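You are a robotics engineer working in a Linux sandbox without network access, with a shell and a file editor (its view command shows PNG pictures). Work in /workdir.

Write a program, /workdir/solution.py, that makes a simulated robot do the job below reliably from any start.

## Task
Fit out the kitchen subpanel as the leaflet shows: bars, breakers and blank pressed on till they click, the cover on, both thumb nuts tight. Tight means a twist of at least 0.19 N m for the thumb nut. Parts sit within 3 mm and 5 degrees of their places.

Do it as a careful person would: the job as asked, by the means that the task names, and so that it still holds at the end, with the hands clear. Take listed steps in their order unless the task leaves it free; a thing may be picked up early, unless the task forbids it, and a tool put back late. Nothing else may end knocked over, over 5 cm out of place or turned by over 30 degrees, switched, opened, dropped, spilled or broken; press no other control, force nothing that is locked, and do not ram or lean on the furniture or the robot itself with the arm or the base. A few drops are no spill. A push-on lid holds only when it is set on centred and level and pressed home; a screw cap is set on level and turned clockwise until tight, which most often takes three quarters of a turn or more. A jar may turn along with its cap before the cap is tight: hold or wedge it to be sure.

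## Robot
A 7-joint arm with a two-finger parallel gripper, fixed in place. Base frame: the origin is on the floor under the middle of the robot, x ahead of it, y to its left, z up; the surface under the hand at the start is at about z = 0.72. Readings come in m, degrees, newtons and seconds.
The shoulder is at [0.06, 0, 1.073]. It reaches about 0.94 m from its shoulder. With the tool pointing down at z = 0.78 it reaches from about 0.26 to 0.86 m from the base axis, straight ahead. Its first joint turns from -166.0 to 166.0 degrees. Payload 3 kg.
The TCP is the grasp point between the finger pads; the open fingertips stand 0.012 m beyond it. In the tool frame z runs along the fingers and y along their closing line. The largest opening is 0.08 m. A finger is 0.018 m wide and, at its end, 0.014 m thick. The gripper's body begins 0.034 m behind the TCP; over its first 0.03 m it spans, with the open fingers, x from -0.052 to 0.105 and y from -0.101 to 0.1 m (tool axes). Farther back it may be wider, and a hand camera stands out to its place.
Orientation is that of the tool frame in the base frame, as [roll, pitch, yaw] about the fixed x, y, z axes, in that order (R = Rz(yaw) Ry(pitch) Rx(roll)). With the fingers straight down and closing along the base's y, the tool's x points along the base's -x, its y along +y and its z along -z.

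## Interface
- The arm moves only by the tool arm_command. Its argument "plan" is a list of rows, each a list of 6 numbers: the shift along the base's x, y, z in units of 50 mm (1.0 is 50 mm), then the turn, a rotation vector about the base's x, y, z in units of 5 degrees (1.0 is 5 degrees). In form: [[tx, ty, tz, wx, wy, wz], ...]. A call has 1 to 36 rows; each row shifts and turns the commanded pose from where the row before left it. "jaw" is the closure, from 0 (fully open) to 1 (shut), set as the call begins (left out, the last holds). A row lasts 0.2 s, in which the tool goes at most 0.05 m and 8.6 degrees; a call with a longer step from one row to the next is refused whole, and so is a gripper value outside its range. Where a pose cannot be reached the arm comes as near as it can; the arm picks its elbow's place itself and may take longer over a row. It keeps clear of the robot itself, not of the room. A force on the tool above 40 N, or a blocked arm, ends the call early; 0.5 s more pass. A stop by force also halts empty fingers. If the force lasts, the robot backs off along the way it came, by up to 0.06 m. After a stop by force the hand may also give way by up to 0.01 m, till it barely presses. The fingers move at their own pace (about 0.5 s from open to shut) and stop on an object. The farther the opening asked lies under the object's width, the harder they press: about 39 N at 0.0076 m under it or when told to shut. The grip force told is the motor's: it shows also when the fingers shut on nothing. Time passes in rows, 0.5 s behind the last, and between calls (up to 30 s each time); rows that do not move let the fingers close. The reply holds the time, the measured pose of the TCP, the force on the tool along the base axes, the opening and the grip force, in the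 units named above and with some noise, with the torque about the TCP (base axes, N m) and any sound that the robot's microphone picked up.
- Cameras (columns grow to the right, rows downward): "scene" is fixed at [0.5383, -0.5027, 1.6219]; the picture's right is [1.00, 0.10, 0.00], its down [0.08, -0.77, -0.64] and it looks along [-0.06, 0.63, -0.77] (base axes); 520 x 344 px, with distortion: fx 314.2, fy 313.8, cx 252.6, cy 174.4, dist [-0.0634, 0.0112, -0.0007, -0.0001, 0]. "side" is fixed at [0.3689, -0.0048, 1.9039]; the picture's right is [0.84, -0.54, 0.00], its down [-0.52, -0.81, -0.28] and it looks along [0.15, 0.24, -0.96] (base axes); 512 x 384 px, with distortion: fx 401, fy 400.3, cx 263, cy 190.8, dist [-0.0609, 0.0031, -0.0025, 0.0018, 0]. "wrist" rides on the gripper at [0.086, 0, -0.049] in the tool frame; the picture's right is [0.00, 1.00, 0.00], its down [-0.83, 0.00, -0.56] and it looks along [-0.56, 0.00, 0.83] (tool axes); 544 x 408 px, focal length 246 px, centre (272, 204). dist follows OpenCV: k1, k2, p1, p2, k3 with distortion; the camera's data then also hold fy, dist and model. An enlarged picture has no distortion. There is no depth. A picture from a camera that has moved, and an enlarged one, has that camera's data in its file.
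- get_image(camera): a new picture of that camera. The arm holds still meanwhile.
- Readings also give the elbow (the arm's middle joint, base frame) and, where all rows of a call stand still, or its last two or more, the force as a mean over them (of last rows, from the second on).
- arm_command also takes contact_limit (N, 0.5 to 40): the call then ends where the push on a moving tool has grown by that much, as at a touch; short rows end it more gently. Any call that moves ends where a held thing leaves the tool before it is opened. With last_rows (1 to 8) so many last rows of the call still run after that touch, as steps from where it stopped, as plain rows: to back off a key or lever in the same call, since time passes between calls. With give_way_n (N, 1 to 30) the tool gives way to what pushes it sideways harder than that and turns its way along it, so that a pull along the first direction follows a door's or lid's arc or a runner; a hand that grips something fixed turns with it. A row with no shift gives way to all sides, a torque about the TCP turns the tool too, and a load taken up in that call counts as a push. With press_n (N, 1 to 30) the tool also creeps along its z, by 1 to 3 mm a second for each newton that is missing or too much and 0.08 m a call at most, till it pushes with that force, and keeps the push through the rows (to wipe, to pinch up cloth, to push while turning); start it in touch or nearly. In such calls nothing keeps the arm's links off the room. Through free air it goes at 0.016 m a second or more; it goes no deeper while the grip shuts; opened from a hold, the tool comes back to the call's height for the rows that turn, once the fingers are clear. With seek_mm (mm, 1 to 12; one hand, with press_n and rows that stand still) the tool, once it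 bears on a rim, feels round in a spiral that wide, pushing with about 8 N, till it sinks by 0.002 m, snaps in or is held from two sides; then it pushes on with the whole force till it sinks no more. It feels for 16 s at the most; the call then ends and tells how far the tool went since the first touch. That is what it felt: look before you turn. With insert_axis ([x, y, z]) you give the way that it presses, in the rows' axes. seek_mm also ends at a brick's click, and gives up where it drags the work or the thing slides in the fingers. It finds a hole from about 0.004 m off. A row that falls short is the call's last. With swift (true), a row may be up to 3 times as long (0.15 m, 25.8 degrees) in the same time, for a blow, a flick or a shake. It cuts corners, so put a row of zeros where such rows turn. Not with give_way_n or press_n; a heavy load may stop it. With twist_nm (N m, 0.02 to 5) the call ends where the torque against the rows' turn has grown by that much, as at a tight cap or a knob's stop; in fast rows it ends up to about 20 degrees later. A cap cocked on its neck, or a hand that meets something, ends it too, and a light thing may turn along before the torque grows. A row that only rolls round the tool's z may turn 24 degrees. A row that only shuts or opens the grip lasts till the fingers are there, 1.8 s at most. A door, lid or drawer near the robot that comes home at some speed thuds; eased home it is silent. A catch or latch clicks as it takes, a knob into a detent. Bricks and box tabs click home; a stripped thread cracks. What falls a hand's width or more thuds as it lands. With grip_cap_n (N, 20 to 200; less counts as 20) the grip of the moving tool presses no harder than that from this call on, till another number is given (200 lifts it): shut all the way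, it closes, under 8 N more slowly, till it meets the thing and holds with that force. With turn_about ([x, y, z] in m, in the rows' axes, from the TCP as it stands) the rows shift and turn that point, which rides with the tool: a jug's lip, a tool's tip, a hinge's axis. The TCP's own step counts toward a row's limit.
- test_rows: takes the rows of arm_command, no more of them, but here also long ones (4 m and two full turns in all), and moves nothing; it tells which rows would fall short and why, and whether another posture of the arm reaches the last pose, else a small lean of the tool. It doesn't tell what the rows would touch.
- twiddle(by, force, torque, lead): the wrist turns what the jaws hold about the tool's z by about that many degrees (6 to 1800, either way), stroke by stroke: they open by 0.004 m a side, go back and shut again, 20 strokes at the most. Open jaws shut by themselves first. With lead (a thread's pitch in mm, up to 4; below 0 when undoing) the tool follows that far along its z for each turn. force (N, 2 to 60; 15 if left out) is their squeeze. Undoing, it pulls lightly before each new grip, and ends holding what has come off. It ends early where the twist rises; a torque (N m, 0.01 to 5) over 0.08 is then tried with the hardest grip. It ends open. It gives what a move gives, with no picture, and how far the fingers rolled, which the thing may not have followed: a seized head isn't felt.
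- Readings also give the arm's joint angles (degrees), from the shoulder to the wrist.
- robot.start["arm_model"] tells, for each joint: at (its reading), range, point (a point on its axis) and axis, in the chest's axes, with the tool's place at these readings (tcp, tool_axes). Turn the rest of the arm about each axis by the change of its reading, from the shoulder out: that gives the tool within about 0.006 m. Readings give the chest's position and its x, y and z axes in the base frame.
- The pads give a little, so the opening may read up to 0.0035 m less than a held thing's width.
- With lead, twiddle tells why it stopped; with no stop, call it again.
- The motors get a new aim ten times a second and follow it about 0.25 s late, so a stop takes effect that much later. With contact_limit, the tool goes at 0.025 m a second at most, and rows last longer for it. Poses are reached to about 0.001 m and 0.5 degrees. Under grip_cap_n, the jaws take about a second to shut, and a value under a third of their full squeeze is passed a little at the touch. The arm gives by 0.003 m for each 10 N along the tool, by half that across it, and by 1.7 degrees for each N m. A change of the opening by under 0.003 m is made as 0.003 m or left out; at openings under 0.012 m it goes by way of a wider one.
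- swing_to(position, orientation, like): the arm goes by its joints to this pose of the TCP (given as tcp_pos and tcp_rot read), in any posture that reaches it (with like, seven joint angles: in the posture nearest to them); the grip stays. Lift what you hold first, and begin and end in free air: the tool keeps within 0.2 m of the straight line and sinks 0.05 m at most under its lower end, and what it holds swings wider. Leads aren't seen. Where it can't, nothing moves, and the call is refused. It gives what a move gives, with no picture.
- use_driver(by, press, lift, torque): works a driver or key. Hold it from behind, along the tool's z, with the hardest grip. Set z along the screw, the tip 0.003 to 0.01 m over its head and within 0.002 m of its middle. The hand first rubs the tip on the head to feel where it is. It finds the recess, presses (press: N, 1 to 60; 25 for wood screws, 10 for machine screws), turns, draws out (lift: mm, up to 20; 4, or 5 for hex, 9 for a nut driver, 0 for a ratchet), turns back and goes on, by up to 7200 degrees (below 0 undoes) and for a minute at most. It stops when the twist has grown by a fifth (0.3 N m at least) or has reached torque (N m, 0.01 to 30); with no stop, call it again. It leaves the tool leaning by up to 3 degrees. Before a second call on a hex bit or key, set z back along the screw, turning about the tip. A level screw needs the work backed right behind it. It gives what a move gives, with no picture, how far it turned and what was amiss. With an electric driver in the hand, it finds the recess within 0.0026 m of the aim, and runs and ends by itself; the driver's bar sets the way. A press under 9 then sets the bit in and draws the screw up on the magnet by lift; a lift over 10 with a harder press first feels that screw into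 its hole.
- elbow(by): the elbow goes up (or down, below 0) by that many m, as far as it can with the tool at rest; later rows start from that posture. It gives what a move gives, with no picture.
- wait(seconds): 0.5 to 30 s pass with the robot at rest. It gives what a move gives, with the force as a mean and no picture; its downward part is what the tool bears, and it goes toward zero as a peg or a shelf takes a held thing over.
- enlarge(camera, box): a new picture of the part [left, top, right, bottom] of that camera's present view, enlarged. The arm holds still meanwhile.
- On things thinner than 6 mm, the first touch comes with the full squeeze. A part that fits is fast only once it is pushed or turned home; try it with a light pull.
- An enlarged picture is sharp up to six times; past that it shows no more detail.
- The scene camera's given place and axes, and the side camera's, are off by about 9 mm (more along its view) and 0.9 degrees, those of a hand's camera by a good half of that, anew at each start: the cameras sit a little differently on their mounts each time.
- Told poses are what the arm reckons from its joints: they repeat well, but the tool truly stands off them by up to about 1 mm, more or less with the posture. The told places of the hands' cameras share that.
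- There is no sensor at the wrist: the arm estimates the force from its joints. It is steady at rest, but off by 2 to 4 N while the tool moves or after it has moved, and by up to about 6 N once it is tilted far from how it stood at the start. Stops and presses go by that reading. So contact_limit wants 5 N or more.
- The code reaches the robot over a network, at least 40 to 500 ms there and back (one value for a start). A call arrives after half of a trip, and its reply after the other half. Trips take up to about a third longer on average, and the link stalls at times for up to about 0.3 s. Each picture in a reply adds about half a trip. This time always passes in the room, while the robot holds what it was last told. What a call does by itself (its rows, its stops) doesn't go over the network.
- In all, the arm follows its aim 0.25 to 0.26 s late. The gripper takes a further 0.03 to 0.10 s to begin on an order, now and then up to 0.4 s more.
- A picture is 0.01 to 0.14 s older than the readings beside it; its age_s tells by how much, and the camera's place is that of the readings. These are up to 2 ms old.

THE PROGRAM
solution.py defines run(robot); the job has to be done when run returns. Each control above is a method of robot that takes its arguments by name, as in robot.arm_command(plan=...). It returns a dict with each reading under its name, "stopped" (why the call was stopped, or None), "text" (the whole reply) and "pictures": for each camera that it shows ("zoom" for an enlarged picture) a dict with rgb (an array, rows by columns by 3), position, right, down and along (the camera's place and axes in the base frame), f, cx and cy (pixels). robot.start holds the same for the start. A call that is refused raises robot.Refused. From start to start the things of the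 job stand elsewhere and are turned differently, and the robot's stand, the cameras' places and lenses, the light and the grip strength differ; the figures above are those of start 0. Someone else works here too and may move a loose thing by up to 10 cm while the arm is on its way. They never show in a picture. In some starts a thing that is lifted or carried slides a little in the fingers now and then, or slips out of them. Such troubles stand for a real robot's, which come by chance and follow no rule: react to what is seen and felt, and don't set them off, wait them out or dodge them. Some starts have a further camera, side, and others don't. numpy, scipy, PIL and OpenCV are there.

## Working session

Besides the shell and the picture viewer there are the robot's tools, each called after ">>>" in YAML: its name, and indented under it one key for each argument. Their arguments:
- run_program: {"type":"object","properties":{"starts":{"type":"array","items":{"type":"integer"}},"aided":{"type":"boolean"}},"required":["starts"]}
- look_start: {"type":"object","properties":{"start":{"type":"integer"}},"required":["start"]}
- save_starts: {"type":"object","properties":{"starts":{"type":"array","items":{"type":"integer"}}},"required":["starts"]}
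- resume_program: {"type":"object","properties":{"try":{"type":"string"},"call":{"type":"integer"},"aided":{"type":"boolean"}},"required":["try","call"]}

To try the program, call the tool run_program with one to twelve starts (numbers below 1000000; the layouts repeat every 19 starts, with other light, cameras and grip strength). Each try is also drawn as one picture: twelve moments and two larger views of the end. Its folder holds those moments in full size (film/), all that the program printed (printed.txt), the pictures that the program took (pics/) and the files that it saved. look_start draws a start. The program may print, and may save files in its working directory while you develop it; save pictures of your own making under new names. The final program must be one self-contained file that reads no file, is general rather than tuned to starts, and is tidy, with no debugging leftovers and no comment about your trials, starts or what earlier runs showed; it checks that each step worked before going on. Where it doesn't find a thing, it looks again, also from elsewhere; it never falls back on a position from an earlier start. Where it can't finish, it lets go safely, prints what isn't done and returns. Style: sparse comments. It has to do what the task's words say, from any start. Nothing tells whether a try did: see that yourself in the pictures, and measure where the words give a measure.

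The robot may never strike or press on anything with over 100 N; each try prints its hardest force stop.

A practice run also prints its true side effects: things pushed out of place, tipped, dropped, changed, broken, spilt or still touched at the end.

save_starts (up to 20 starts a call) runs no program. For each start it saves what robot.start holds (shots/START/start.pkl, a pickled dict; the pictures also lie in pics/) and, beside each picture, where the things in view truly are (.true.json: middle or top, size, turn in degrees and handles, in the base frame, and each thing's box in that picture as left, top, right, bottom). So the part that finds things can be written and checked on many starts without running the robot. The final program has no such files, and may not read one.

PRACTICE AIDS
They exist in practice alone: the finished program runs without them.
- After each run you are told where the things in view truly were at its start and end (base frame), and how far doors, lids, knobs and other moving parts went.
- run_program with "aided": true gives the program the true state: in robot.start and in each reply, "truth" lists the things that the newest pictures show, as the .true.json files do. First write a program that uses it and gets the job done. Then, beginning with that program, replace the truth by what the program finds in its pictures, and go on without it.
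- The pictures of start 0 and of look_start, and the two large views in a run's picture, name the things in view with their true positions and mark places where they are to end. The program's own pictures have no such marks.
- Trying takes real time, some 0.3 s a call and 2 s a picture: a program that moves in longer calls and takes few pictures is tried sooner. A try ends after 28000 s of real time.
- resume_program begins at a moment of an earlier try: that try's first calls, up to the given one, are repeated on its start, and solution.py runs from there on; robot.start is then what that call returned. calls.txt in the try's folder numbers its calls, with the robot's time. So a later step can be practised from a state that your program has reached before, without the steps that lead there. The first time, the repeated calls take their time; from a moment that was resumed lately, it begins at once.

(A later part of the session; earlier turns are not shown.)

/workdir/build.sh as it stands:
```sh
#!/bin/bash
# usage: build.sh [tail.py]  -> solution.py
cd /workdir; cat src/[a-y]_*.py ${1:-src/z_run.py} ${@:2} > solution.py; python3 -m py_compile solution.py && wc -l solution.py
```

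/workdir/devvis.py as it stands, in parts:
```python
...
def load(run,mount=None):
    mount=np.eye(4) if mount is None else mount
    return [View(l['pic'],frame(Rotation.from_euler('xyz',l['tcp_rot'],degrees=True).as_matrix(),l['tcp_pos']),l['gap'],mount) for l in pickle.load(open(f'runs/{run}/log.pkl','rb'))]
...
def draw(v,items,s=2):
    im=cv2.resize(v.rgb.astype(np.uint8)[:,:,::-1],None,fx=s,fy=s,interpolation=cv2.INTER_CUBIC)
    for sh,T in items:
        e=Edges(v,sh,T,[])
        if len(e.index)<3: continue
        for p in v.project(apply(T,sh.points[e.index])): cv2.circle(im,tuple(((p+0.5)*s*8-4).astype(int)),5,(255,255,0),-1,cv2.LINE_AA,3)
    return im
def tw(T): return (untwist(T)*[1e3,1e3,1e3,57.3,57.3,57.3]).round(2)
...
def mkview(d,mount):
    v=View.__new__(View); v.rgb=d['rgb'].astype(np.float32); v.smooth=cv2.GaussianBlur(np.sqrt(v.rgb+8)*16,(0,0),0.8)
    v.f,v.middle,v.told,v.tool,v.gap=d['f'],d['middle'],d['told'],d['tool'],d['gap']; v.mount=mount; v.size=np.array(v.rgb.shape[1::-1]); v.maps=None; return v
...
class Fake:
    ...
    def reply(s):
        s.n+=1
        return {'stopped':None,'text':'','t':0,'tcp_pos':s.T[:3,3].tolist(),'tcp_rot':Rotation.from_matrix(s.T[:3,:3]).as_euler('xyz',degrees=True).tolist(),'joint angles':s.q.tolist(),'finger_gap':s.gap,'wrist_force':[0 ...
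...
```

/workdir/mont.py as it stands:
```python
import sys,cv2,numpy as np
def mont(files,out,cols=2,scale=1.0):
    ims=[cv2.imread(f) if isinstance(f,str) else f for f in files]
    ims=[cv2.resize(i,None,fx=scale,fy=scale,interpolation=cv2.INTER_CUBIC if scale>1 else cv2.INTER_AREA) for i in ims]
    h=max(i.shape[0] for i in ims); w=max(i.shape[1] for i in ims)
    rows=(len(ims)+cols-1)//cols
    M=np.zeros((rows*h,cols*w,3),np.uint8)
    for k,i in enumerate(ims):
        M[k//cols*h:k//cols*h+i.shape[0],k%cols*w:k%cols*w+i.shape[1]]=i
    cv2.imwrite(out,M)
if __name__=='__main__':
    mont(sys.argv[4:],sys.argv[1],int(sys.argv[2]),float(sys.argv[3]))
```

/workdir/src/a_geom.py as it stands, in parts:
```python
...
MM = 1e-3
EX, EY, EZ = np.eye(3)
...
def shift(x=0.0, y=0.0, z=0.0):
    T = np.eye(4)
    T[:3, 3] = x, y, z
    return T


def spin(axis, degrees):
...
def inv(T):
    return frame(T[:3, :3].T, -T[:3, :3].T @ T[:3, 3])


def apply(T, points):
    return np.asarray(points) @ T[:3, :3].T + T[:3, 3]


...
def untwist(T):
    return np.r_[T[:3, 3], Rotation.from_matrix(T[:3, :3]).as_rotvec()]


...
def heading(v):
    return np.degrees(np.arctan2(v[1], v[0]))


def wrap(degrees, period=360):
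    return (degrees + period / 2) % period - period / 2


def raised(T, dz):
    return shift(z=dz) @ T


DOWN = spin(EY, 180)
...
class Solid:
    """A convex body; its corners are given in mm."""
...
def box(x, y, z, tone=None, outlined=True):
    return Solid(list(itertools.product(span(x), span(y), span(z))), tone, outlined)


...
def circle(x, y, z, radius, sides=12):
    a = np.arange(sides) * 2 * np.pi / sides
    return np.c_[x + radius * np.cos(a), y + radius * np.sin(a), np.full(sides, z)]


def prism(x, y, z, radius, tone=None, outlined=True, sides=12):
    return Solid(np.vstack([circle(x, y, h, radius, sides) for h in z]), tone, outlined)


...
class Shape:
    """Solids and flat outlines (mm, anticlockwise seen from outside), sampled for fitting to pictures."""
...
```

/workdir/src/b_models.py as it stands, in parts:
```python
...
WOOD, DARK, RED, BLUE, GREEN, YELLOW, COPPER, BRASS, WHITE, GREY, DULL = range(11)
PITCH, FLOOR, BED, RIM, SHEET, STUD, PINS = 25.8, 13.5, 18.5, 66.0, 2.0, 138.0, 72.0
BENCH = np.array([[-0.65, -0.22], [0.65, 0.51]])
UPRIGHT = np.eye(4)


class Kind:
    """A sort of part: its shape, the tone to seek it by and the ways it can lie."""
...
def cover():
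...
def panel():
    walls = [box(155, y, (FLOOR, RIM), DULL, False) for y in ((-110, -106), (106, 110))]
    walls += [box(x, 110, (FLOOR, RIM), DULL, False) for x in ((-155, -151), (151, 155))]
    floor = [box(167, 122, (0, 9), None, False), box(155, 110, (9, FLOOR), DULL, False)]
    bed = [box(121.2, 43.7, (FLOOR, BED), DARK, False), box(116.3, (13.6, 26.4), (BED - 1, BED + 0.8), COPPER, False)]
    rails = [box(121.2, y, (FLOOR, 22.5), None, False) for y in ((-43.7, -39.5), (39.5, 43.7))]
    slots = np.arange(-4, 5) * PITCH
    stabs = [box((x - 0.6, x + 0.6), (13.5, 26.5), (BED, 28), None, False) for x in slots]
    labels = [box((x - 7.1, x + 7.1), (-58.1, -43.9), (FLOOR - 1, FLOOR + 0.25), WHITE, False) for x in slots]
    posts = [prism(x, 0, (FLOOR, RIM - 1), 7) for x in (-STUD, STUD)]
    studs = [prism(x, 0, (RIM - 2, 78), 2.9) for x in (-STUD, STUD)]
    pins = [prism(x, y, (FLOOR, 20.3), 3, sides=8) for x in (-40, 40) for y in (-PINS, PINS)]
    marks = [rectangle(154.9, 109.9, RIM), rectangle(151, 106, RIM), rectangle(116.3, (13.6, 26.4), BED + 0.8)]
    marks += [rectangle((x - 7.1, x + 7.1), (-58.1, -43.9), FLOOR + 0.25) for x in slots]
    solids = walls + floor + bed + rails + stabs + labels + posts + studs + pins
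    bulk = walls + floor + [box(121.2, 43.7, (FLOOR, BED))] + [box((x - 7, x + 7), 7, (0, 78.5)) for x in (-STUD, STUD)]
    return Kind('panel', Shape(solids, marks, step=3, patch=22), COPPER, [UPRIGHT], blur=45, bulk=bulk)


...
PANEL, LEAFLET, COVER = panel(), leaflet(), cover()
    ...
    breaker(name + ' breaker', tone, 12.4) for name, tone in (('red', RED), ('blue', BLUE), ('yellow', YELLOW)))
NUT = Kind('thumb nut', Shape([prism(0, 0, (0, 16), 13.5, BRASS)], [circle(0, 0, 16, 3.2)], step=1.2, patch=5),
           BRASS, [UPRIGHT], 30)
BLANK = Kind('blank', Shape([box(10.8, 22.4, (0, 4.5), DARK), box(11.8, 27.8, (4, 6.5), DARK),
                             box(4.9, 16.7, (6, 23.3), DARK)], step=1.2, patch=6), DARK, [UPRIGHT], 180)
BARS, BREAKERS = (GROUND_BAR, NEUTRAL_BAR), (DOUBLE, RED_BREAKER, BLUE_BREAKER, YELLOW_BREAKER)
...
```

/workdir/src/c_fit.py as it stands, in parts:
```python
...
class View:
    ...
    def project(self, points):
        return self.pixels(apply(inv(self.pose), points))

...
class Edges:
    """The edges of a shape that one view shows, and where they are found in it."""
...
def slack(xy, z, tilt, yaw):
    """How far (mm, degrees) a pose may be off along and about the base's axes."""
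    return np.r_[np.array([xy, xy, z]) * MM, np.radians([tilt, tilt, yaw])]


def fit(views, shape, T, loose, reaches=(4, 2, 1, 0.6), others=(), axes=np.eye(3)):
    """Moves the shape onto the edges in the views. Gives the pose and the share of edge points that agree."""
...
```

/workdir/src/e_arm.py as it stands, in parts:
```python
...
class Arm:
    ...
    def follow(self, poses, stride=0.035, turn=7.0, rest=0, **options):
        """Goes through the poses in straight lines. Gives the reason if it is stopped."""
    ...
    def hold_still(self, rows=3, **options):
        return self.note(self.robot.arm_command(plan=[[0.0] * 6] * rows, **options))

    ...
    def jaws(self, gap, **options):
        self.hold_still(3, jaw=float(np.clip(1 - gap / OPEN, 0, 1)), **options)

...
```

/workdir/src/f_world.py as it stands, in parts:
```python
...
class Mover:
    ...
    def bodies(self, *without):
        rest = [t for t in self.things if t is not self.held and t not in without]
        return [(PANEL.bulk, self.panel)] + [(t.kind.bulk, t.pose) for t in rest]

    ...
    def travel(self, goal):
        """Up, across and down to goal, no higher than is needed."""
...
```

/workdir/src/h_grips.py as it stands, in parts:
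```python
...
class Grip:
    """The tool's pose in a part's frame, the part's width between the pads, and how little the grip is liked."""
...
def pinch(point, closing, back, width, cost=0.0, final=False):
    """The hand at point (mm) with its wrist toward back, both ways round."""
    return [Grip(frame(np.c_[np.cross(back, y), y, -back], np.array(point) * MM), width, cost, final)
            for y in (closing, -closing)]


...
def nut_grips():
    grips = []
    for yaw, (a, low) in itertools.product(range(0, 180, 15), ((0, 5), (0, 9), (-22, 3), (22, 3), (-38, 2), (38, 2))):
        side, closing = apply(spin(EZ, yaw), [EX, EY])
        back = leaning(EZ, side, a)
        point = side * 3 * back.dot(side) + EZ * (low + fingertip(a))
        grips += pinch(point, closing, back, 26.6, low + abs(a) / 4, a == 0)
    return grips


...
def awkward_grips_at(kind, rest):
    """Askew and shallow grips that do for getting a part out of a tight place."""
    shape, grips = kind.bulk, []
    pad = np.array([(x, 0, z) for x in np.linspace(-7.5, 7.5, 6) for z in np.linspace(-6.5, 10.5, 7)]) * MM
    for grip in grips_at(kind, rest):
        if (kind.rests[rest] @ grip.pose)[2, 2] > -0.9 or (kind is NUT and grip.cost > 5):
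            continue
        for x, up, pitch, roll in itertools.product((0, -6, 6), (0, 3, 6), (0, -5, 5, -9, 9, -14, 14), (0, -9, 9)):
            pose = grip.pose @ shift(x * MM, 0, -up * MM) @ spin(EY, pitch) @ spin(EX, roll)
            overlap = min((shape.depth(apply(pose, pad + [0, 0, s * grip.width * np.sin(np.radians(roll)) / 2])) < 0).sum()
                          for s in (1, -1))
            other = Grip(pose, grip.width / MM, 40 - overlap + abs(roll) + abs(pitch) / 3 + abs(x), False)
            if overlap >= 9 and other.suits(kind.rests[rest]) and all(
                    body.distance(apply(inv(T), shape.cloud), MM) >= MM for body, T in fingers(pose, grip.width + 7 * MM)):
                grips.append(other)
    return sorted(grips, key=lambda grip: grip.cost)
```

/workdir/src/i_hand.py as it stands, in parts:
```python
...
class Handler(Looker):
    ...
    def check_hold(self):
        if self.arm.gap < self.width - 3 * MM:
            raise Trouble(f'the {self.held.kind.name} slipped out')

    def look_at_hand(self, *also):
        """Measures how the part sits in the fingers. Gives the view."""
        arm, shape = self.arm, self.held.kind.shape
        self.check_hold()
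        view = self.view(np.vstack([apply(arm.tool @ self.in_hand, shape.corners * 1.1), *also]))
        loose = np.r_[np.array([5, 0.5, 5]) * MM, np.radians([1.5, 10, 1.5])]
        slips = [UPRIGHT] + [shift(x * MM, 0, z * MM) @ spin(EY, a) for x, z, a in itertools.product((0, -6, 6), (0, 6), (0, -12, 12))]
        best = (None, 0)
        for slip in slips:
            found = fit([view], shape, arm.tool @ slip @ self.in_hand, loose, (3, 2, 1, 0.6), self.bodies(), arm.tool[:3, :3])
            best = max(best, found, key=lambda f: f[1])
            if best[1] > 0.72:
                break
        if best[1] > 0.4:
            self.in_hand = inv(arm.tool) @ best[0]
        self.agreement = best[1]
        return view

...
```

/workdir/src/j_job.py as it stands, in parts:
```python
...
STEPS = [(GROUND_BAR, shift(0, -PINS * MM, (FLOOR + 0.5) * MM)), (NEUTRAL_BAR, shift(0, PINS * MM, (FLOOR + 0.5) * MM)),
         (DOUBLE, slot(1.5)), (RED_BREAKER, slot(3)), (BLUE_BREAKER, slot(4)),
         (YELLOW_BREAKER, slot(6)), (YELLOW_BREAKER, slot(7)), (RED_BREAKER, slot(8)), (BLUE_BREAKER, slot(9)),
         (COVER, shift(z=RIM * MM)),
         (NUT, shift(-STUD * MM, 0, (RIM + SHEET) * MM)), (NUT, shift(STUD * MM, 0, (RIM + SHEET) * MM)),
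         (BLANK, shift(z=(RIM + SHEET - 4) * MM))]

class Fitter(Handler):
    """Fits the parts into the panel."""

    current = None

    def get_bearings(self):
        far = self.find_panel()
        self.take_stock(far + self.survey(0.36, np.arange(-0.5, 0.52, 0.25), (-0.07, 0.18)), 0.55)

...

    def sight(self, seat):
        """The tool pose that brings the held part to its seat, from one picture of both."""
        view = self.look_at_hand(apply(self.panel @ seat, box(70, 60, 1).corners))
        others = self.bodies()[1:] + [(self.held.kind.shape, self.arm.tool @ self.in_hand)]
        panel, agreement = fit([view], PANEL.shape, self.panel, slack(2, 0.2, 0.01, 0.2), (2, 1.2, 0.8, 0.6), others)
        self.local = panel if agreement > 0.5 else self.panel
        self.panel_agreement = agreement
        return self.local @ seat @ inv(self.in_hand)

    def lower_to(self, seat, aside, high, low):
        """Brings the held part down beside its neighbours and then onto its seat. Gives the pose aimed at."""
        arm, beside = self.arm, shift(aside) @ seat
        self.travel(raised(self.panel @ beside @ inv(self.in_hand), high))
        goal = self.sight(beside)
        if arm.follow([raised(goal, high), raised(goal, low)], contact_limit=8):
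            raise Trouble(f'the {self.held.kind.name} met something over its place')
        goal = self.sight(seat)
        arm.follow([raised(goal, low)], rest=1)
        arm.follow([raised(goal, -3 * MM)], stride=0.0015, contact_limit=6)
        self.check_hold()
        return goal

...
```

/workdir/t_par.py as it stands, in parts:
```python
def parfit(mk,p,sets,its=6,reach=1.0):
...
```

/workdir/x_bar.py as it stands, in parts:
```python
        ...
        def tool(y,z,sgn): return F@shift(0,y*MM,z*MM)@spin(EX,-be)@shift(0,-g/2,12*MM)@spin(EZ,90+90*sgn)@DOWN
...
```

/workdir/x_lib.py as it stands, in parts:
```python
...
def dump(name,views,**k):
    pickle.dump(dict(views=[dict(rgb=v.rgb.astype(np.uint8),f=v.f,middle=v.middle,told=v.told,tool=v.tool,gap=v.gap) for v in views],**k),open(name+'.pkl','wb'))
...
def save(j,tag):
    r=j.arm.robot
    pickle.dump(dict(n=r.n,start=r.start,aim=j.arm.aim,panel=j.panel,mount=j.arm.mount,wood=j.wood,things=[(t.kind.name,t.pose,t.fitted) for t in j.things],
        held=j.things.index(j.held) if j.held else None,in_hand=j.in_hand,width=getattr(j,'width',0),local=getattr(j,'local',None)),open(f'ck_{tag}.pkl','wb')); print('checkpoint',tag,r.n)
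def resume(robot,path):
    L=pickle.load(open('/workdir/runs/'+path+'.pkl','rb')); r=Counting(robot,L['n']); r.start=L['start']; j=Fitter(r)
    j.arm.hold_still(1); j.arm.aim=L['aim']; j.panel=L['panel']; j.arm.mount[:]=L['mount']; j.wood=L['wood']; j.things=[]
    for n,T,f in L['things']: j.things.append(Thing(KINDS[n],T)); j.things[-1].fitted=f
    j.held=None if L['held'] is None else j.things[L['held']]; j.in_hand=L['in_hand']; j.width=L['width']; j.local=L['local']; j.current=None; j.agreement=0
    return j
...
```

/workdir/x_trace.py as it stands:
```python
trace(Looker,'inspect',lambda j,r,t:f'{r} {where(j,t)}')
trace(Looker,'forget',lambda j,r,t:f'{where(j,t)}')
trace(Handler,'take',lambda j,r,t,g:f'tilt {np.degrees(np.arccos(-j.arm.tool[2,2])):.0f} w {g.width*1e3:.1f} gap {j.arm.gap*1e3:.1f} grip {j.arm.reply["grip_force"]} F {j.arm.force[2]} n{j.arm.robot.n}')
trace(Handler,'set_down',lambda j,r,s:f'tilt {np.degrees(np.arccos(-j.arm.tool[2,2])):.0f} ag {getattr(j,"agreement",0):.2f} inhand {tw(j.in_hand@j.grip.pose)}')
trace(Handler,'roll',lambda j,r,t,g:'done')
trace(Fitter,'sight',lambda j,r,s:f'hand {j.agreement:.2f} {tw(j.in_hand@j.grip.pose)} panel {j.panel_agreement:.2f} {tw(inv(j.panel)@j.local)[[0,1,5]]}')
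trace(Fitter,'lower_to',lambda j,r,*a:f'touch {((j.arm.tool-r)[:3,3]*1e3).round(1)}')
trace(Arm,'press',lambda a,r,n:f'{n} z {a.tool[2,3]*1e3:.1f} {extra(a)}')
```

View /workdir/v/a.png

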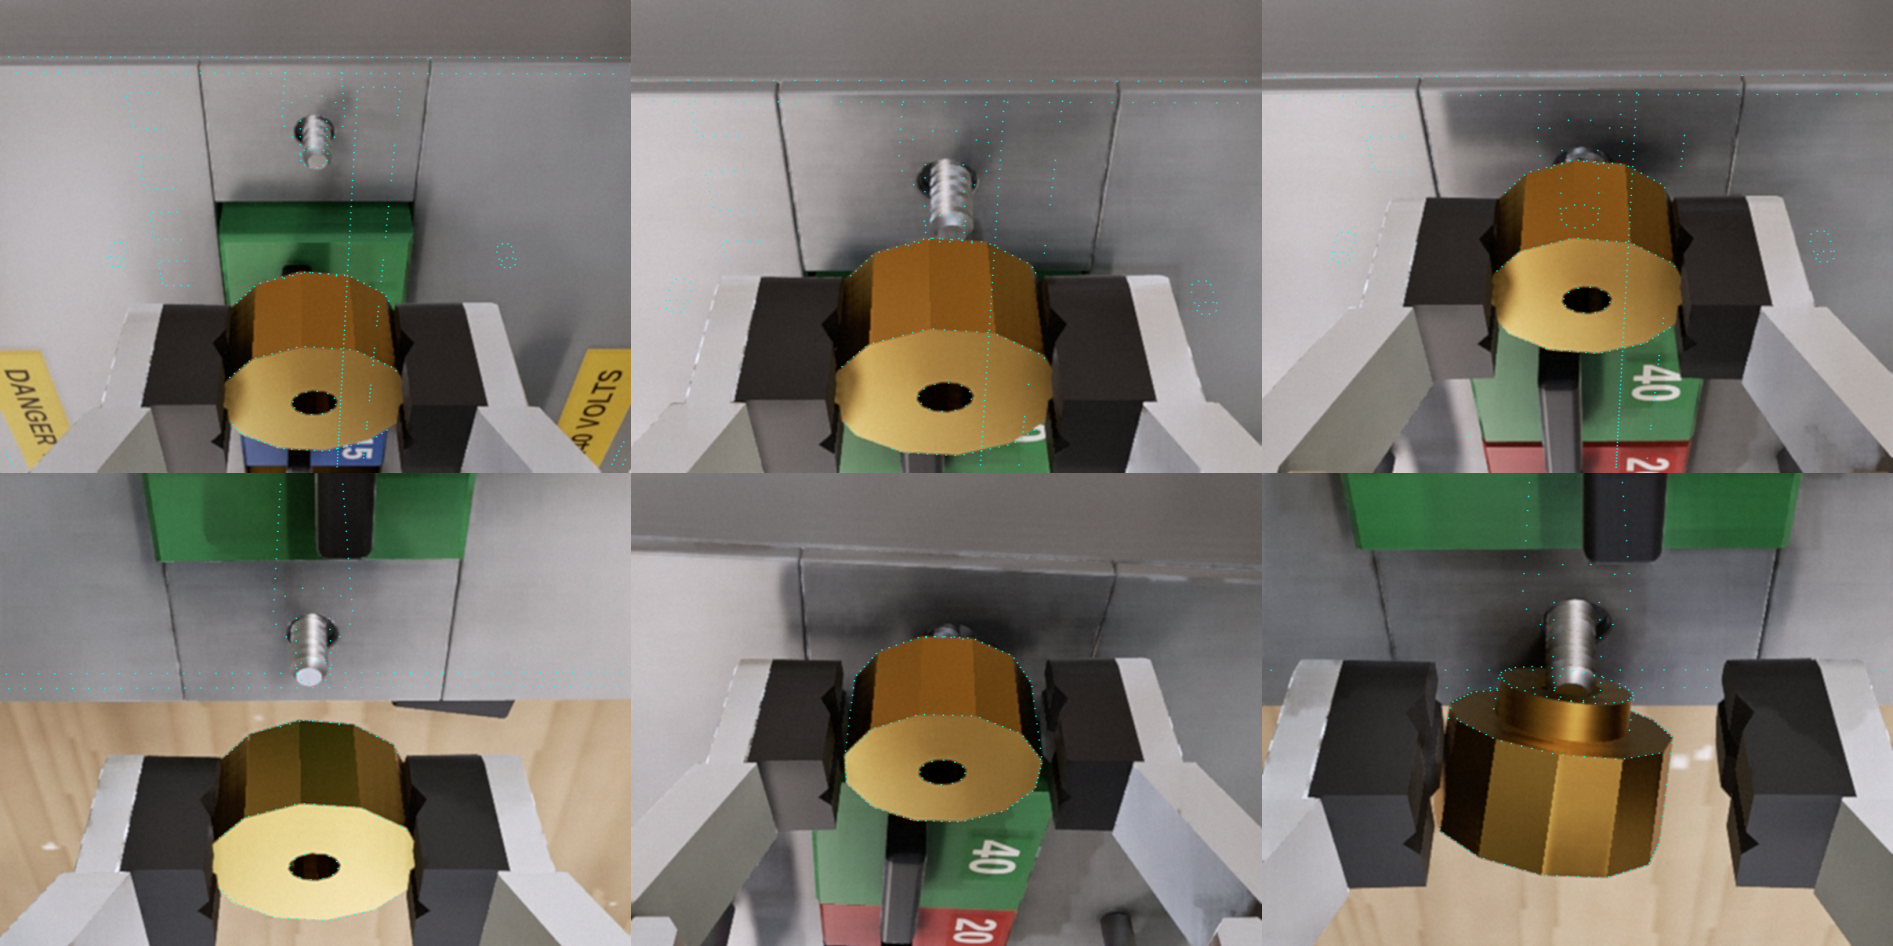

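```bash
cd /workdir; cat > t_stud.py <<'E'
exec(open('/workdir/devvis.py').read()); exec(open('t_par.py').read())
d=pickle.load(open('runs/022_start0/nut.pkl','rb')); W=[mkview(x,d['mount']) for x in d['views']]; P=d['panel']
e=pickle.load(open('runs/023_start0/nut.pkl','rb')); X=[mkview(x,e['mount']) for x in e['views']]
c=pickle.load(open('runs/021_start0/cover.pkl','rb')); C=[mkview(x,c['mount']) for x in c['views']]
G=pickle.load(open('runs/021_start0/ck_nut.pkl','rb'))['in_hand']
tops=[Solid(apply(seat, s.corners) / MM) for kind, seat in STEPS if kind in BREAKERS for s in kind.shape.solids[1:]]
def mk(p): return Shape(tops+[Solid(np.vstack([circle(x,0,64,p['r']),circle(x,0,p['z1'],p['r']),circle(x,0,p['z2'],p['t'])])) for x in (-STUD,STUD)],[circle(x,0,p['z2'],p['t']) for x in (-STUD,STUD)],step=1)
p=dict(r=2.9,z1=77,z2=79.5,t=2.1); cov=(COVER.shape,P@shift(z=.068)); sets=[]
for v in W[:2]+X[:1]: sets.append(([v],P,slack(2,.3,.01,.2),[cov,(NUT.shape,v.tool@G)]))
sets.append(([X[2]],P,slack(2,.3,.01,.2),[cov])); sets.append(([C[-1]],P,slack(2,.3,.01,.2),[cov]))
S,poses=parfit(mk,p,sets,reach=.8)
for s,T in zip(sets,poses): print(tw(inv(P)@T),apply(inv(P)@T,[-STUD*MM,0,0])*1e3)
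def draw2(v,S,T,oth):
    im=draw(v,[]); e=Edges(v,S,T,oth)
    for q in v.project(apply(T,S.points[e.index])): cv2.circle(im,tuple(((q+0.5)*16-4).astype(int)),9,(255,255,0),-1,cv2.LINE_AA,3)
    return im
mont([draw2(s[0][0],S,T,s[3]) for s,T in zip(sets,poses)][:4],'v/a.png',2,0.7)
E
python3 t_stud.py
```

```text
[0.89, 0.0, 0.96, 1.0, 0.54] {'r': 2.91, 'z1': 77.04, 'z2': 79.62, 't': 2.07}
[0.88, 0.0, 0.96, 0.99, 0.59] {'r': 2.91, 'z1': 77.07, 'z2': 79.68, 't': 2.06}
[0.88, 0.0, 0.96, 1.0, 0.56] {'r': 2.92, 'z1': 77.09, 'z2': 79.71, 't': 2.06}
[0.89, 0.0, 0.96, 0.99, 0.55] {'r': 2.91, 'z1': 77.12, 'z2': 79.74, 't': 2.06}
[0.9, 0.0, 0.96, 0.99, 0.55] {'r': 2.91, 'z1': 77.15, 'z2': 79.75, 't': 2.06}
[0.91, 0.0, 0.97, 0.99, 0.55] {'r': 2.91, 'z1': 77.19, 'z2': 79.76, 't': 2.06}
[-0.26  0.75  0.18 -0.   -0.    0.09] [-138.2581    0.5365    0.1786]
[0. 0. 0. 0. 0. 0.] [-138.   -0.   -0.]
[ 0.56  0.63 -0.19  0.   -0.   -0.01] [-137.4407    0.6522   -0.1862]
[ 0.74  0.66 -0.13  0.   -0.    0.01] [-137.261     0.6413   -0.1351]
[-0.35 -1.29  0.08 -0.   -0.    0.14] [-138.3489   -1.6343    0.0742]
```

View /workdir/v/a.png

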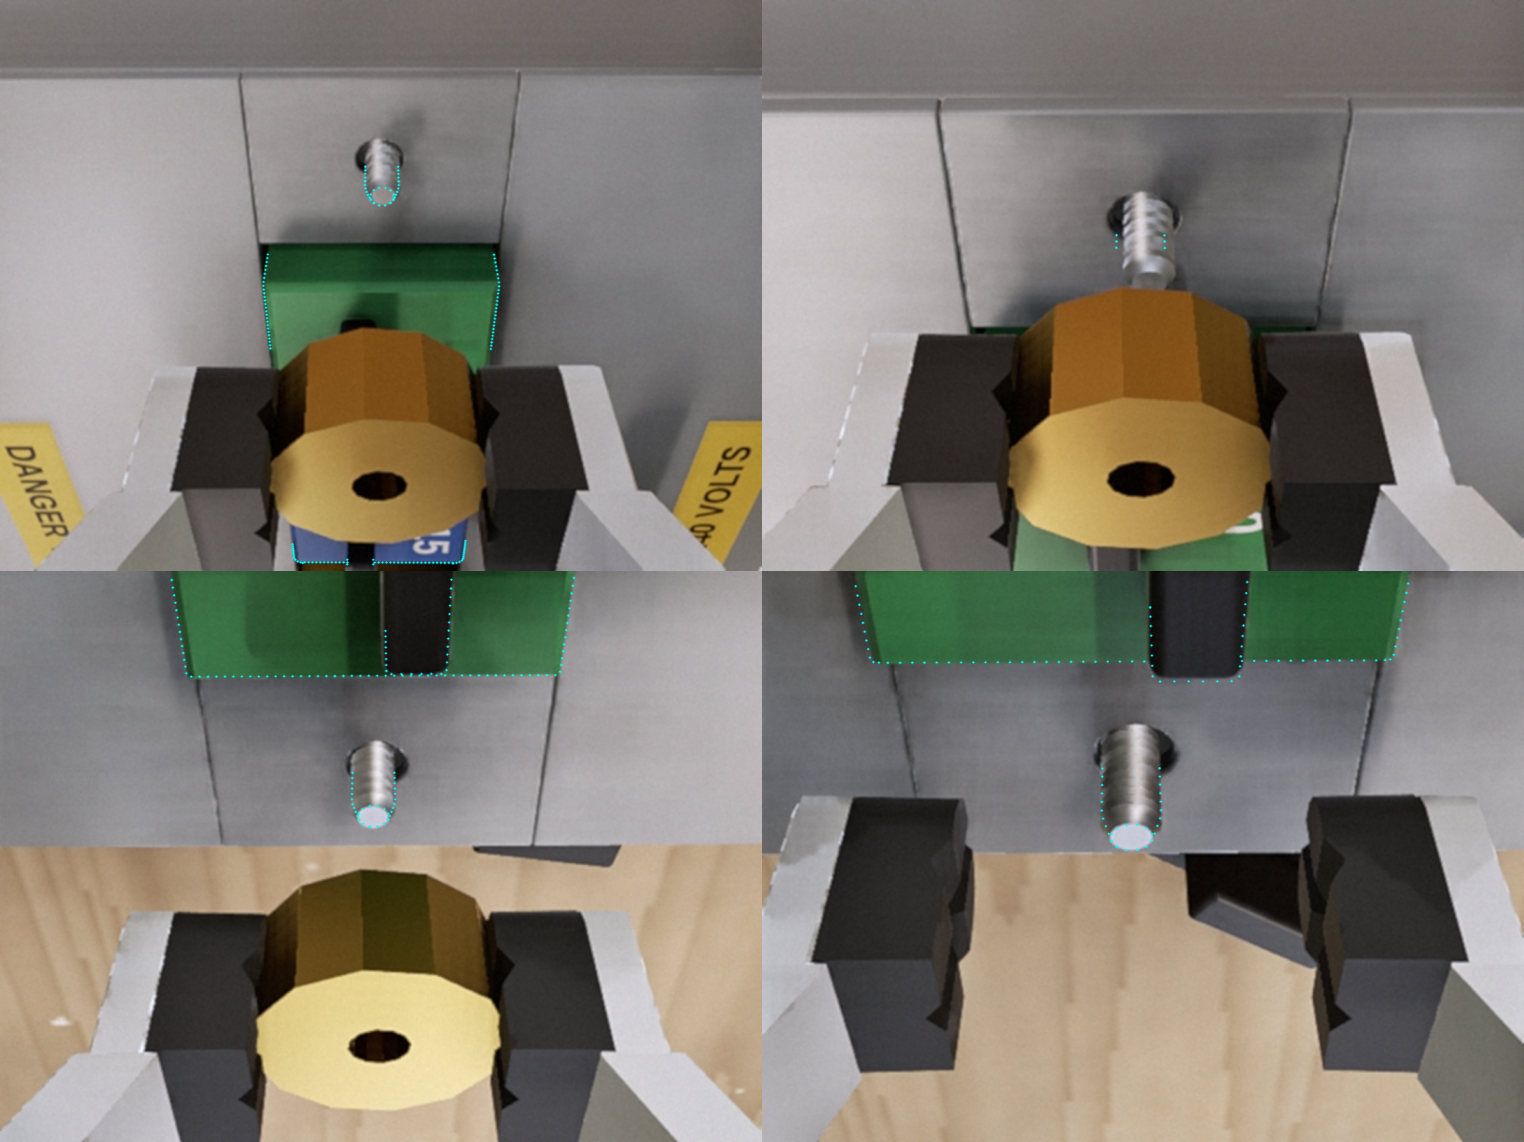

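```bash
cd /workdir; python3 - <<'E'
def sub(f,a,b):
    s=open(f).read(); assert s.count(a)==1,(f,a,s.count(a)); open(f,'w').write(s.replace(a,b))
sub('src/b_models.py',"""NUT = Kind('thumb nut', Shape([prism(0, 0, (0, 16), 13.5, BRASS)], [circle(0, 0, 16, 3.2)], step=1.2, patch=5),
           BRASS, [UPRIGHT], 30)""","""NUT = Kind('thumb nut', Shape([prism(0, 0, (4.2, 16), 13.2, BRASS), prism(0, 0, (0, 4.5), 8.1)], [circle(0, 0, 16, 3.1)],
                              step=1.2, patch=5), BRASS, [UPRIGHT], 30)""")
sub('src/b_models.py',"PITCH, FLOOR, BED, RIM, SHEET, STUD, PINS = 25.8, 13.5, 18.5, 66.0, 2.0, 138.0, 72.0","PITCH, FLOOR, BED, RIM, LEDGE, SHEET, STUD, PINS = 25.8, 13.5, 18.5, 66.0, 68.0, 2.0, 138.0, 72.0")
sub('src/b_models.py',"    studs = [prism(x, 0, (RIM - 2, 78), 2.9) for x in (-STUD, STUD)]\n","")
sub('src/b_models.py',"posts + studs + pins","posts + STUDS + pins")
sub('src/b_models.py',"(0, 78.5)) for x","(0, 80)) for x")
sub('src/b_models.py',"UPRIGHT = np.eye(4)\n","UPRIGHT = np.eye(4)\nSTUDS = [Solid(np.vstack([circle(x, 0, z, r) for z, r in ((64, 2.9), (77.2, 2.9), (79.8, 2.1))])) for x in (-STUD, STUD)]\n")
sub('src/h_grips.py',"""    for yaw, (a, low) in itertools.product(range(0, 180, 15), ((0, 5), (0, 9), (-22, 3), (22, 3), (-38, 2), (38, 2))):""","""    for yaw, (a, low) in itertools.product(range(0, 180, 15), ((0, 7), (0, 10), (-22, 4), (22, 4), (-38, 2), (38, 2))):""")
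sub('src/h_grips.py',"grips += pinch(point, closing, back, 26.6, low + abs(a) / 4, a == 0)","grips += pinch(point, closing, back, 26, low + abs(a) / 4 + 3 * (yaw % 30 == 0), a == 0)")
sub('src/h_grips.py',"(kind is NUT and grip.cost > 5)","(kind is NUT and grip.cost > 7)")
sub('src/i_hand.py',"""        arm, shape = self.arm, self.held.kind.shape
        self.check_hold()""","""        arm, kind, shape = self.arm, self.held.kind, self.held.kind.shape
        self.check_hold()""")
sub('src/i_hand.py',"""        loose = np.r_[np.array([5, 0.5, 5]) * MM, np.radians([1.5, 10, 1.5])]
        slips = [UPRIGHT] + [shift(x * MM, 0, z * MM) @ spin(EY, a) for x, z, a in itertools.product((0, -6, 6), (0, 6), (0, -12, 12))]
        best = (None, 0)
        for slip in slips:
            found = fit([view], shape, arm.tool @ slip @ self.in_hand, loose, (3, 2, 1, 0.6), self.bodies(), arm.tool[:3, :3])
            best = max(best, found, key=lambda f: f[1])
            if best[1] > 0.72:
                break
""","""        loose = np.r_[np.array([5, 0.5, 5]) * MM, np.radians([1.5, 10, 15 if kind is NUT else 1.5])]
        best, enough = (None, 0), 0.92 if kind is NUT else 0.72
        for x, z, a, yaw in itertools.product((0, -6, 6), (0, 6), (0, -12, 12), (0, 10, 20) if kind is NUT else (0,)):
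            guess = arm.tool @ shift(x * MM, 0, z * MM) @ spin(EY, a) @ self.in_hand @ spin(EZ, yaw)
            best = max(best, fit([view], shape, guess, loose, (3, 2, 1, 0.6), self.bodies(), arm.tool[:3, :3]), key=lambda f: f[1])
            if best[1] > enough:
                break
""")
s=open('src/j_job.py').read()
a=s.index("         (COVER, shift(z=RIM"); b=s.index("class Fitter")
s=s[:a]+"""         (COVER, shift(z=LEDGE * MM)),
         (NUT, shift(-STUD * MM, 0, (LEDGE + SHEET) * MM)), (NUT, shift(STUD * MM, 0, (LEDGE + SHEET) * MM)),
         (BLANK, shift(z=(LEDGE + SHEET - 4) * MM))]
CROWN = Shape(STUDS + [Solid(apply(seat, solid.corners) / MM) for kind, seat in STEPS if kind in BREAKERS
                       for solid in kind.shape.solids[1:]], [circle(x, 0, 79.8, 2.1) for x in (-STUD, STUD)], step=1.2)
THREAD = 6.5 * MM


"""+s[b:]
a=s.index("    def sight("); b=s.index("    def lower_to")
s=s[:a]+'''    def sight(self, seat):
        """The tool pose that brings the held part to its seat, from one picture of both."""
        kind = self.held.kind
        inside = kind in BARS + BREAKERS
        view = self.look_at_hand(apply(self.panel @ seat, (box(70, 60, 1) if inside else box(40, 30, 1)).corners))
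        others = [(t.kind.bulk, t.pose) for t in self.things if t.fitted and (inside or t.kind not in BREAKERS)]
        others.append((kind.shape, self.arm.tool @ self.in_hand))
        panel, agreement = fit([view], PANEL.shape if inside else CROWN, self.panel, slack(2, 0.2, 0.01, 0.2), (2, 1.2, 0.8, 0.6), others)
        self.local = panel if agreement > (0.5 if inside else 0.65) else self.panel
        self.panel_agreement = agreement
        sag = inv(self.arm.tool) @ self.arm.aim if kind is COVER else UPRIGHT
        return self.local @ seat @ inv(self.in_hand) @ sag

'''+s[b:]
open('src/j_job.py','w').write(s)
E
cat > x_nut.py <<'E'
def st(a,j,tag): print(tag,'tip',round((a.tool[2,3]-j.ground)*1e3-12,1),'F',a.force,'M',a.reply['wrist_torque'],'gap',a.gap,a.heard,(a.reply['stopped'] or '')[:30])
def run(robot):
    j=resume(robot,'021_start0/ck_nut'); a=j.arm; V=[]; r=a.robot
    j.grip=Grip(inv(j.in_hand),26.6,0,True)
    for t in j.things:
        if t.kind is COVER: t.pose=raised(t.pose,.002)
    j.travel(j.panel@shift(-STUD*MM,0,.13)@spin(EZ,180)@DOWN); j.look_at_hand()
    seat=shift(-STUD*MM,0,.070+THREAD)@spin(EZ,heading((spin(EZ,180)@DOWN@j.in_hand)[:,0]))
    goal=j.lower_to(seat,0,.035,.02); st(a,j,'touch')
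    a.follow([raised(a.aim,-.002)@spin(EZ,20)],twist_nm=.25); st(a,j,'turn')
    stud=j.local@shift(-STUD*MM)
    base=stud@spin(EZ,180)@shift(z=.0825+.012)@DOWN
    def look():
        v=j.view(apply(stud,box(22,22,(66,96)).corners)); V.append(v); best=(None,0)
        for z in (.071,.076):
            for yaw in (0,10,20):
                best=max(best,fit([v],NUT.shape,stud@shift(z=z)@spin(EZ,yaw),slack(1,5,.3,10),(3,2,1,.6)),key=lambda f:f[1])
        print('nut',tw(inv(stud)@best[0]),round(best[1],2))
    a.jaws(.032); a.follow([base]); look()
    for i in range(40):
        a.follow([base@spin(EZ,-45)],turn=20,jaw=1-.032/.08); 
        a.jaws(0)
        if a.gap<.02: break
        s=a.follow([base@spin(EZ,45)],turn=12,twist_nm=.25)
        if i%4==0 or s or a.heard: st(a,j,f'{i} yaw {untwist(inv(base)@a.tool)[5]*57.3:.0f}')
        a.jaws(.032)
        if i%8==3 or s: a.follow([base],turn=20); look()
        if s: break
    save(j,'run')
    dump('nut',V,panel=j.panel,mount=a.mount,in_hand=j.in_hand)
E
./build.sh x_lib.py x_trace.py x_nut.py
```

```text
1685 solution.py
```

>>> resume_program:
  try: "021_start0"
  call: 619

```text
start 0: the program ran to its end; ended at 1158 s after 121 calls; force stops 0; side effects: none; picture: runs/024_start0/film.png
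truly, at the start (base frame, m): subpanel cover middle [0.798, 0.002, 0.737], turned -57.0 degrees; neutral bar middle [0.277, 0.646, 0.728], turned -178.0 degrees; ground bar middle [0.174, 0.471, 0.728], turned -140.0 degrees; double breaker middle [0.545, 0.647, 0.745], turned -55.0 degrees; red breaker middle [0.62, 0.386, 0.754], turned 37.0 degrees; blue breaker middle [0.455, 0.519, 0.732], turned 157.0 degrees; yellow breaker middle [0.375, 0.183, 0.732], turned -106.0 degrees; yellow breaker middle [0.573, 0.489, 0.732], turned 165.0 degrees; red breaker middle [0.133, 0.593, 0.732], turned 142.0 degrees; blue breaker middle [0.256, 0.349, 0.732], turned -147.0 degrees; thumb nut middle [0.188, 0.385, 0.728], turned 110.0 degrees; thumb nut middle [0.53, 0.075, 0.728], turned -146.0 degrees; filler blank middle [0.368, 0.381, 0.732], turned 126.0 degrees
truly, at the end (base frame, m): subpanel cover middle [0.544, 0.262, 0.805], turned 135.0 degrees; double breaker middle [0.481, 0.325, 0.776], turned -45.0 degrees; red breaker middle [0.508, 0.298, 0.776], turned -45.0 degrees; blue breaker middle [0.526, 0.28, 0.776], turned -45.0 degrees; yellow breaker middle [0.563, 0.243, 0.776], turned -45.0 degrees; yellow breaker middle [0.581, 0.225, 0.776], turned -45.0 degrees; red breaker middle [0.599, 0.207, 0.776], turned -45.0 degrees; blue breaker middle [0.617, 0.189, 0.776], turned -45.0 degrees; thumb nut middle [0.447, 0.359, 0.799], turned 13.0 degrees; thumb nut middle [0.53, 0.075, 0.728], turned -146.0 degrees; filler blank middle [0.368, 0.381, 0.732], turned 126.0 degrees; subpanel leaflet middle [0.825, 0.511, 0.853], turned -53.0 degrees
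  sight hand 1.00 [0.5 0.4 0.4 1.  0.2 7.8] panel 0.98 [ 0.9  0.4 -0. ]
  sight hand 1.00 [0.5 0.4 0.4 1.1 0.2 8. ] panel 0.99 [ 0.8  0.7 -0. ]
  lower_to touch [ 0.3 -0.6 -0.6]
touch tip 81.3 F [-1.3  0.1  0.2] M [-0.04, -0.04, 0.04] gap 0.0243  stopped in row 16: the force o
turn tip 81.2 F [-2.2 -5.2  4.5] M [-0.08, -0.07, 0.23] gap 0.0243  
nut [ 0.8 -0.1 76.   0.   0.1 13.7] 1.0
0 yaw 45 tip 82.7 F [0.  1.2 1. ] M [-0.14, -0.04, -0.04] gap 0.0259  
nut [ 0.6  0.1 74.7  0.   0.  14. ] 1.0
4 yaw 45 tip 82.4 F [-1.7 -2.9  0.2] M [-0.13, -0.06, 0.0] gap 0.0259  
8 yaw 45 tip 82.9 F [-0.4 -0.1 -0.2] M [-0.02, -0.04, 0.04] gap 0.0259  
nut [ 0.7 -0.  72.8  0.   0.  13.5] 1.0
12 yaw 45 tip 82.3 F [-0.1  0.  -0.4] M [-0.02, 0.01, 0.06] gap 0.0259  
16 yaw 45 tip 82.8 F [-0.4 -0.7  0.1] M [-0.02, -0.02, 0.03] gap 0.0259  
nut [ 0.7  0.1 70.8  0.   0.  17.2] 1.0
20 yaw 45 tip 82.4 F [ 0.3 -1.3  0. ] M [0.07, 0.17, -0.01] gap 0.0259  
24 yaw -37 tip 82.5 F [0.4 0.3 0.8] M [-0.06, -0.04, -0.36] gap 0.024  stopped in row 3: the torque g
nut [ 0.6  0.2 69.8  0.   0.1 22.8] 0.99
checkpoint run 740
```

```bash
cd /workdir; cat > x_nut.py <<'E'
def run(robot):
    j=resume(robot,'024_start0/ck_run'); a=j.arm; V=[]; r=a.robot
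    stud=j.local@shift(-STUD*MM)
    base=stud@spin(EZ,180)@shift(z=.0825+.012)@DOWN
    def look():
        v=j.view(apply(stud,box(22,22,(66,96)).corners)); V.append(v); best=(None,0)
        for yaw in (0,10,20):
            best=max(best,fit([v],NUT.shape,stud@shift(z=.07)@spin(EZ,yaw),slack(1,5,.3,10),(3,2,1,.6)),key=lambda f:f[1])
        return tw(inv(stud)@best[0])
    n=look(); print(n)
    y0=wrap(15-n[5],30)-30
    a.follow([base@spin(EZ,y0)],turn=20); a.hold_still(4); print('free',a.reply['wrist_torque'],a.reply['text']); a.jaws(0); a.hold_still(3); print('shut',a.gap,a.reply['wrist_torque'])
    for k in range(1,26):
        a.follow([base@spin(EZ,y0+2*k)],rest=3)
        print(2*k,round(untwist(inv(base)@a.tool)[5]*57.3-y0,1),a.reply['wrist_torque'][2],a.gap,a.heard,look()[[2,5]] if k%3==0 else '')
        if a.heard: break
E
./build.sh x_lib.py x_trace.py x_nut.py
```

```text
1671 solution.py
```

>>> resume_program:
  try: "024_start0"
  call: 740

```text
start 0: the program ran to its end; ended at 1202 s after 39 calls; force stops 0; side effects: sub nut0 is still touched; picture: runs/025_start0/film.png
truly, at the start (base frame, m): subpanel cover middle [0.798, 0.002, 0.737], turned -57.0 degrees; neutral bar middle [0.277, 0.646, 0.728], turned -178.0 degrees; ground bar middle [0.174, 0.471, 0.728], turned -140.0 degrees; double breaker middle [0.545, 0.647, 0.745], turned -55.0 degrees; red breaker middle [0.62, 0.386, 0.754], turned 37.0 degrees; blue breaker middle [0.455, 0.519, 0.732], turned 157.0 degrees; yellow breaker middle [0.375, 0.183, 0.732], turned -106.0 degrees; yellow breaker middle [0.573, 0.489, 0.732], turned 165.0 degrees; red breaker middle [0.133, 0.593, 0.732], turned 142.0 degrees; blue breaker middle [0.256,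 0.349, 0.732], turned -147.0 degrees; thumb nut middle [0.188, 0.385, 0.728], turned 110.0 degrees; thumb nut middle [0.53, 0.075, 0.728], turned -146.0 degrees; filler blank middle [0.368, 0.381, 0.732], turned 126.0 degrees
truly, at the end (base frame, m): subpanel cover middle [0.544, 0.262, 0.805], turned 135.0 degrees; double breaker middle [0.481, 0.325, 0.776], turned -45.0 degrees; red breaker middle [0.508, 0.298, 0.776], turned -45.0 degrees; blue breaker middle [0.526, 0.28, 0.776], turned -45.0 degrees; yellow breaker middle [0.563, 0.243, 0.776], turned -45.0 degrees; yellow breaker middle [0.581, 0.225, 0.776], turned -45.0 degrees; red breaker middle [0.599, 0.207, 0.776], turned -45.0 degrees; blue breaker middle [0.617, 0.189, 0.776], turned -45.0 degrees; thumb nut middle [0.447, 0.359, 0.799], turned 6.0 degrees; thumb nut middle [0.53, 0.075, 0.728], turned -146.0 degrees; filler blank middle [0.368, 0.381, 0.732], turned 126.0 degrees; subpanel leaflet middle [0.825, 0.511, 0.853], turned -53.0 degrees
[ 0.5  0.2 70.1  0.   0.  23.1]
free [-0.17, -0.04, 0.04] t: 1161.7
tcp_pos: [0.4474, 0.3579, 0.8145]
tcp_rot: [179.8, 0.0, -6.2]
wrist_force: [-0.1, 0.4, 0.3]
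mean force: [-0.2, 0.39, 0.33]
wrist_torque: [-0.17, -0.04, 0.04]
finger_gap: 0.032
grip_force: 0.0
joint angles: [31.7, 23.3, 10.1, 131.2, -9.3, 26.3, -124.4]
elbow: [0.222, 0.1169, 1.331]
joints allow a turn about the tool's z of: [290.0, -120.0]
chest position: [-0.0001, -0.0001, 1.0729]
chest axes: [[1.0, 0.0, 0.0], [0.0, 1.0, 0.0], [0.0, 0.0, 1.0]]
stops so far: 1
shut 0.0243 [0.1, -0.05, -0.11]
2 1.3 0.11 0.024  
4 2.9 0.09 0.024  
6 4.7 0.27 0.024  [70.  21.9]
8 6.8 0.36 0.0243  
10 8.8 0.32 0.0243  
12 10.6 0.44 0.0243  [69.7 10.9]
14 12.5 0.52 0.0246  
16 14.8 0.31 0.0246  
18 16.9 0.38 0.025  [69.7 11.1]
20 19.0 0.35 0.025  
22 21.1 0.3 0.0253  
24 23.1 0.32 0.0253  [69.7 -1.7]
26 24.9 0.17 0.0256  
28 27.2 0.19 0.0256  
30 28.9 0.23 0.0256  [69.9 -1.3]
32 31.5 0.1 0.0259  
34 33.5 0.12 0.0259  
36 35.4 0.09 0.0256  [70.1 -1.8]
38 37.4 0.11 0.0256  
40 39.5 0.05 0.0256  
42 41.6 -0.02 0.0253  [69.8 -2.5]
44 43.6 -0.02 0.0253  
46 45.5 -0.14 0.025  
48 47.7 -0.1 0.0246  [69.6 -2.6]
50 49.7 -0.04 0.0246
```

```bash
cd /workdir; ls runs/025_start0/pics | tail -22; cat showp.py
```

```text
797_zoom.json
797_zoom.png
799_zoom.json
799_zoom.png
807_zoom.json
807_zoom.png
811_zoom.json
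811_zoom.png
815_zoom.json
815_zoom.png
819_zoom.json
819_zoom.png
824_zoom.json
824_zoom.png
828_zoom.json
828_zoom.png
832_zoom.json
832_zoom.png
836_zoom.json
836_zoom.png
exec(open('/workdir/devvis.py').read())
import sys
fs=sorted(f for f in glob.glob(f'/workdir/runs/{sys.argv[1]}/pics/*.png') if 'scene' not in f and 'side' not in f)
ims=[]
for i in eval(sys.argv[4]):
    im=cv2.resize(cv2.imread(fs[i]),(544,408)); cv2.putText(im,fs[i].split('/')[-1][:-4]+f' #{i%len(fs)}',(3,22),0,0.7,(0,255,255),2); ims.append(im)
mont(ims,'/workdir/v/a.png',int(sys.argv[2]),float(sys.argv[3])); print(len(fs))
```

```bash
cd /workdir; python3 showp.py 025_start0 4 0.8 "range(-12,0)"
```

```text
Traceback (most recent call last):
  File "/workdir/showp.py", line 6, in <module>
    im=cv2.resize(cv2.imread(fs[i]),(544,408)); cv2.putText(im,fs[i].split('/')[-1][:-4]+f' #{i%len(fs)}',(3,22),0,0.7,(0,255,255),2); ims.append(im)
                             ~~^^^
IndexError: list index out of range
```

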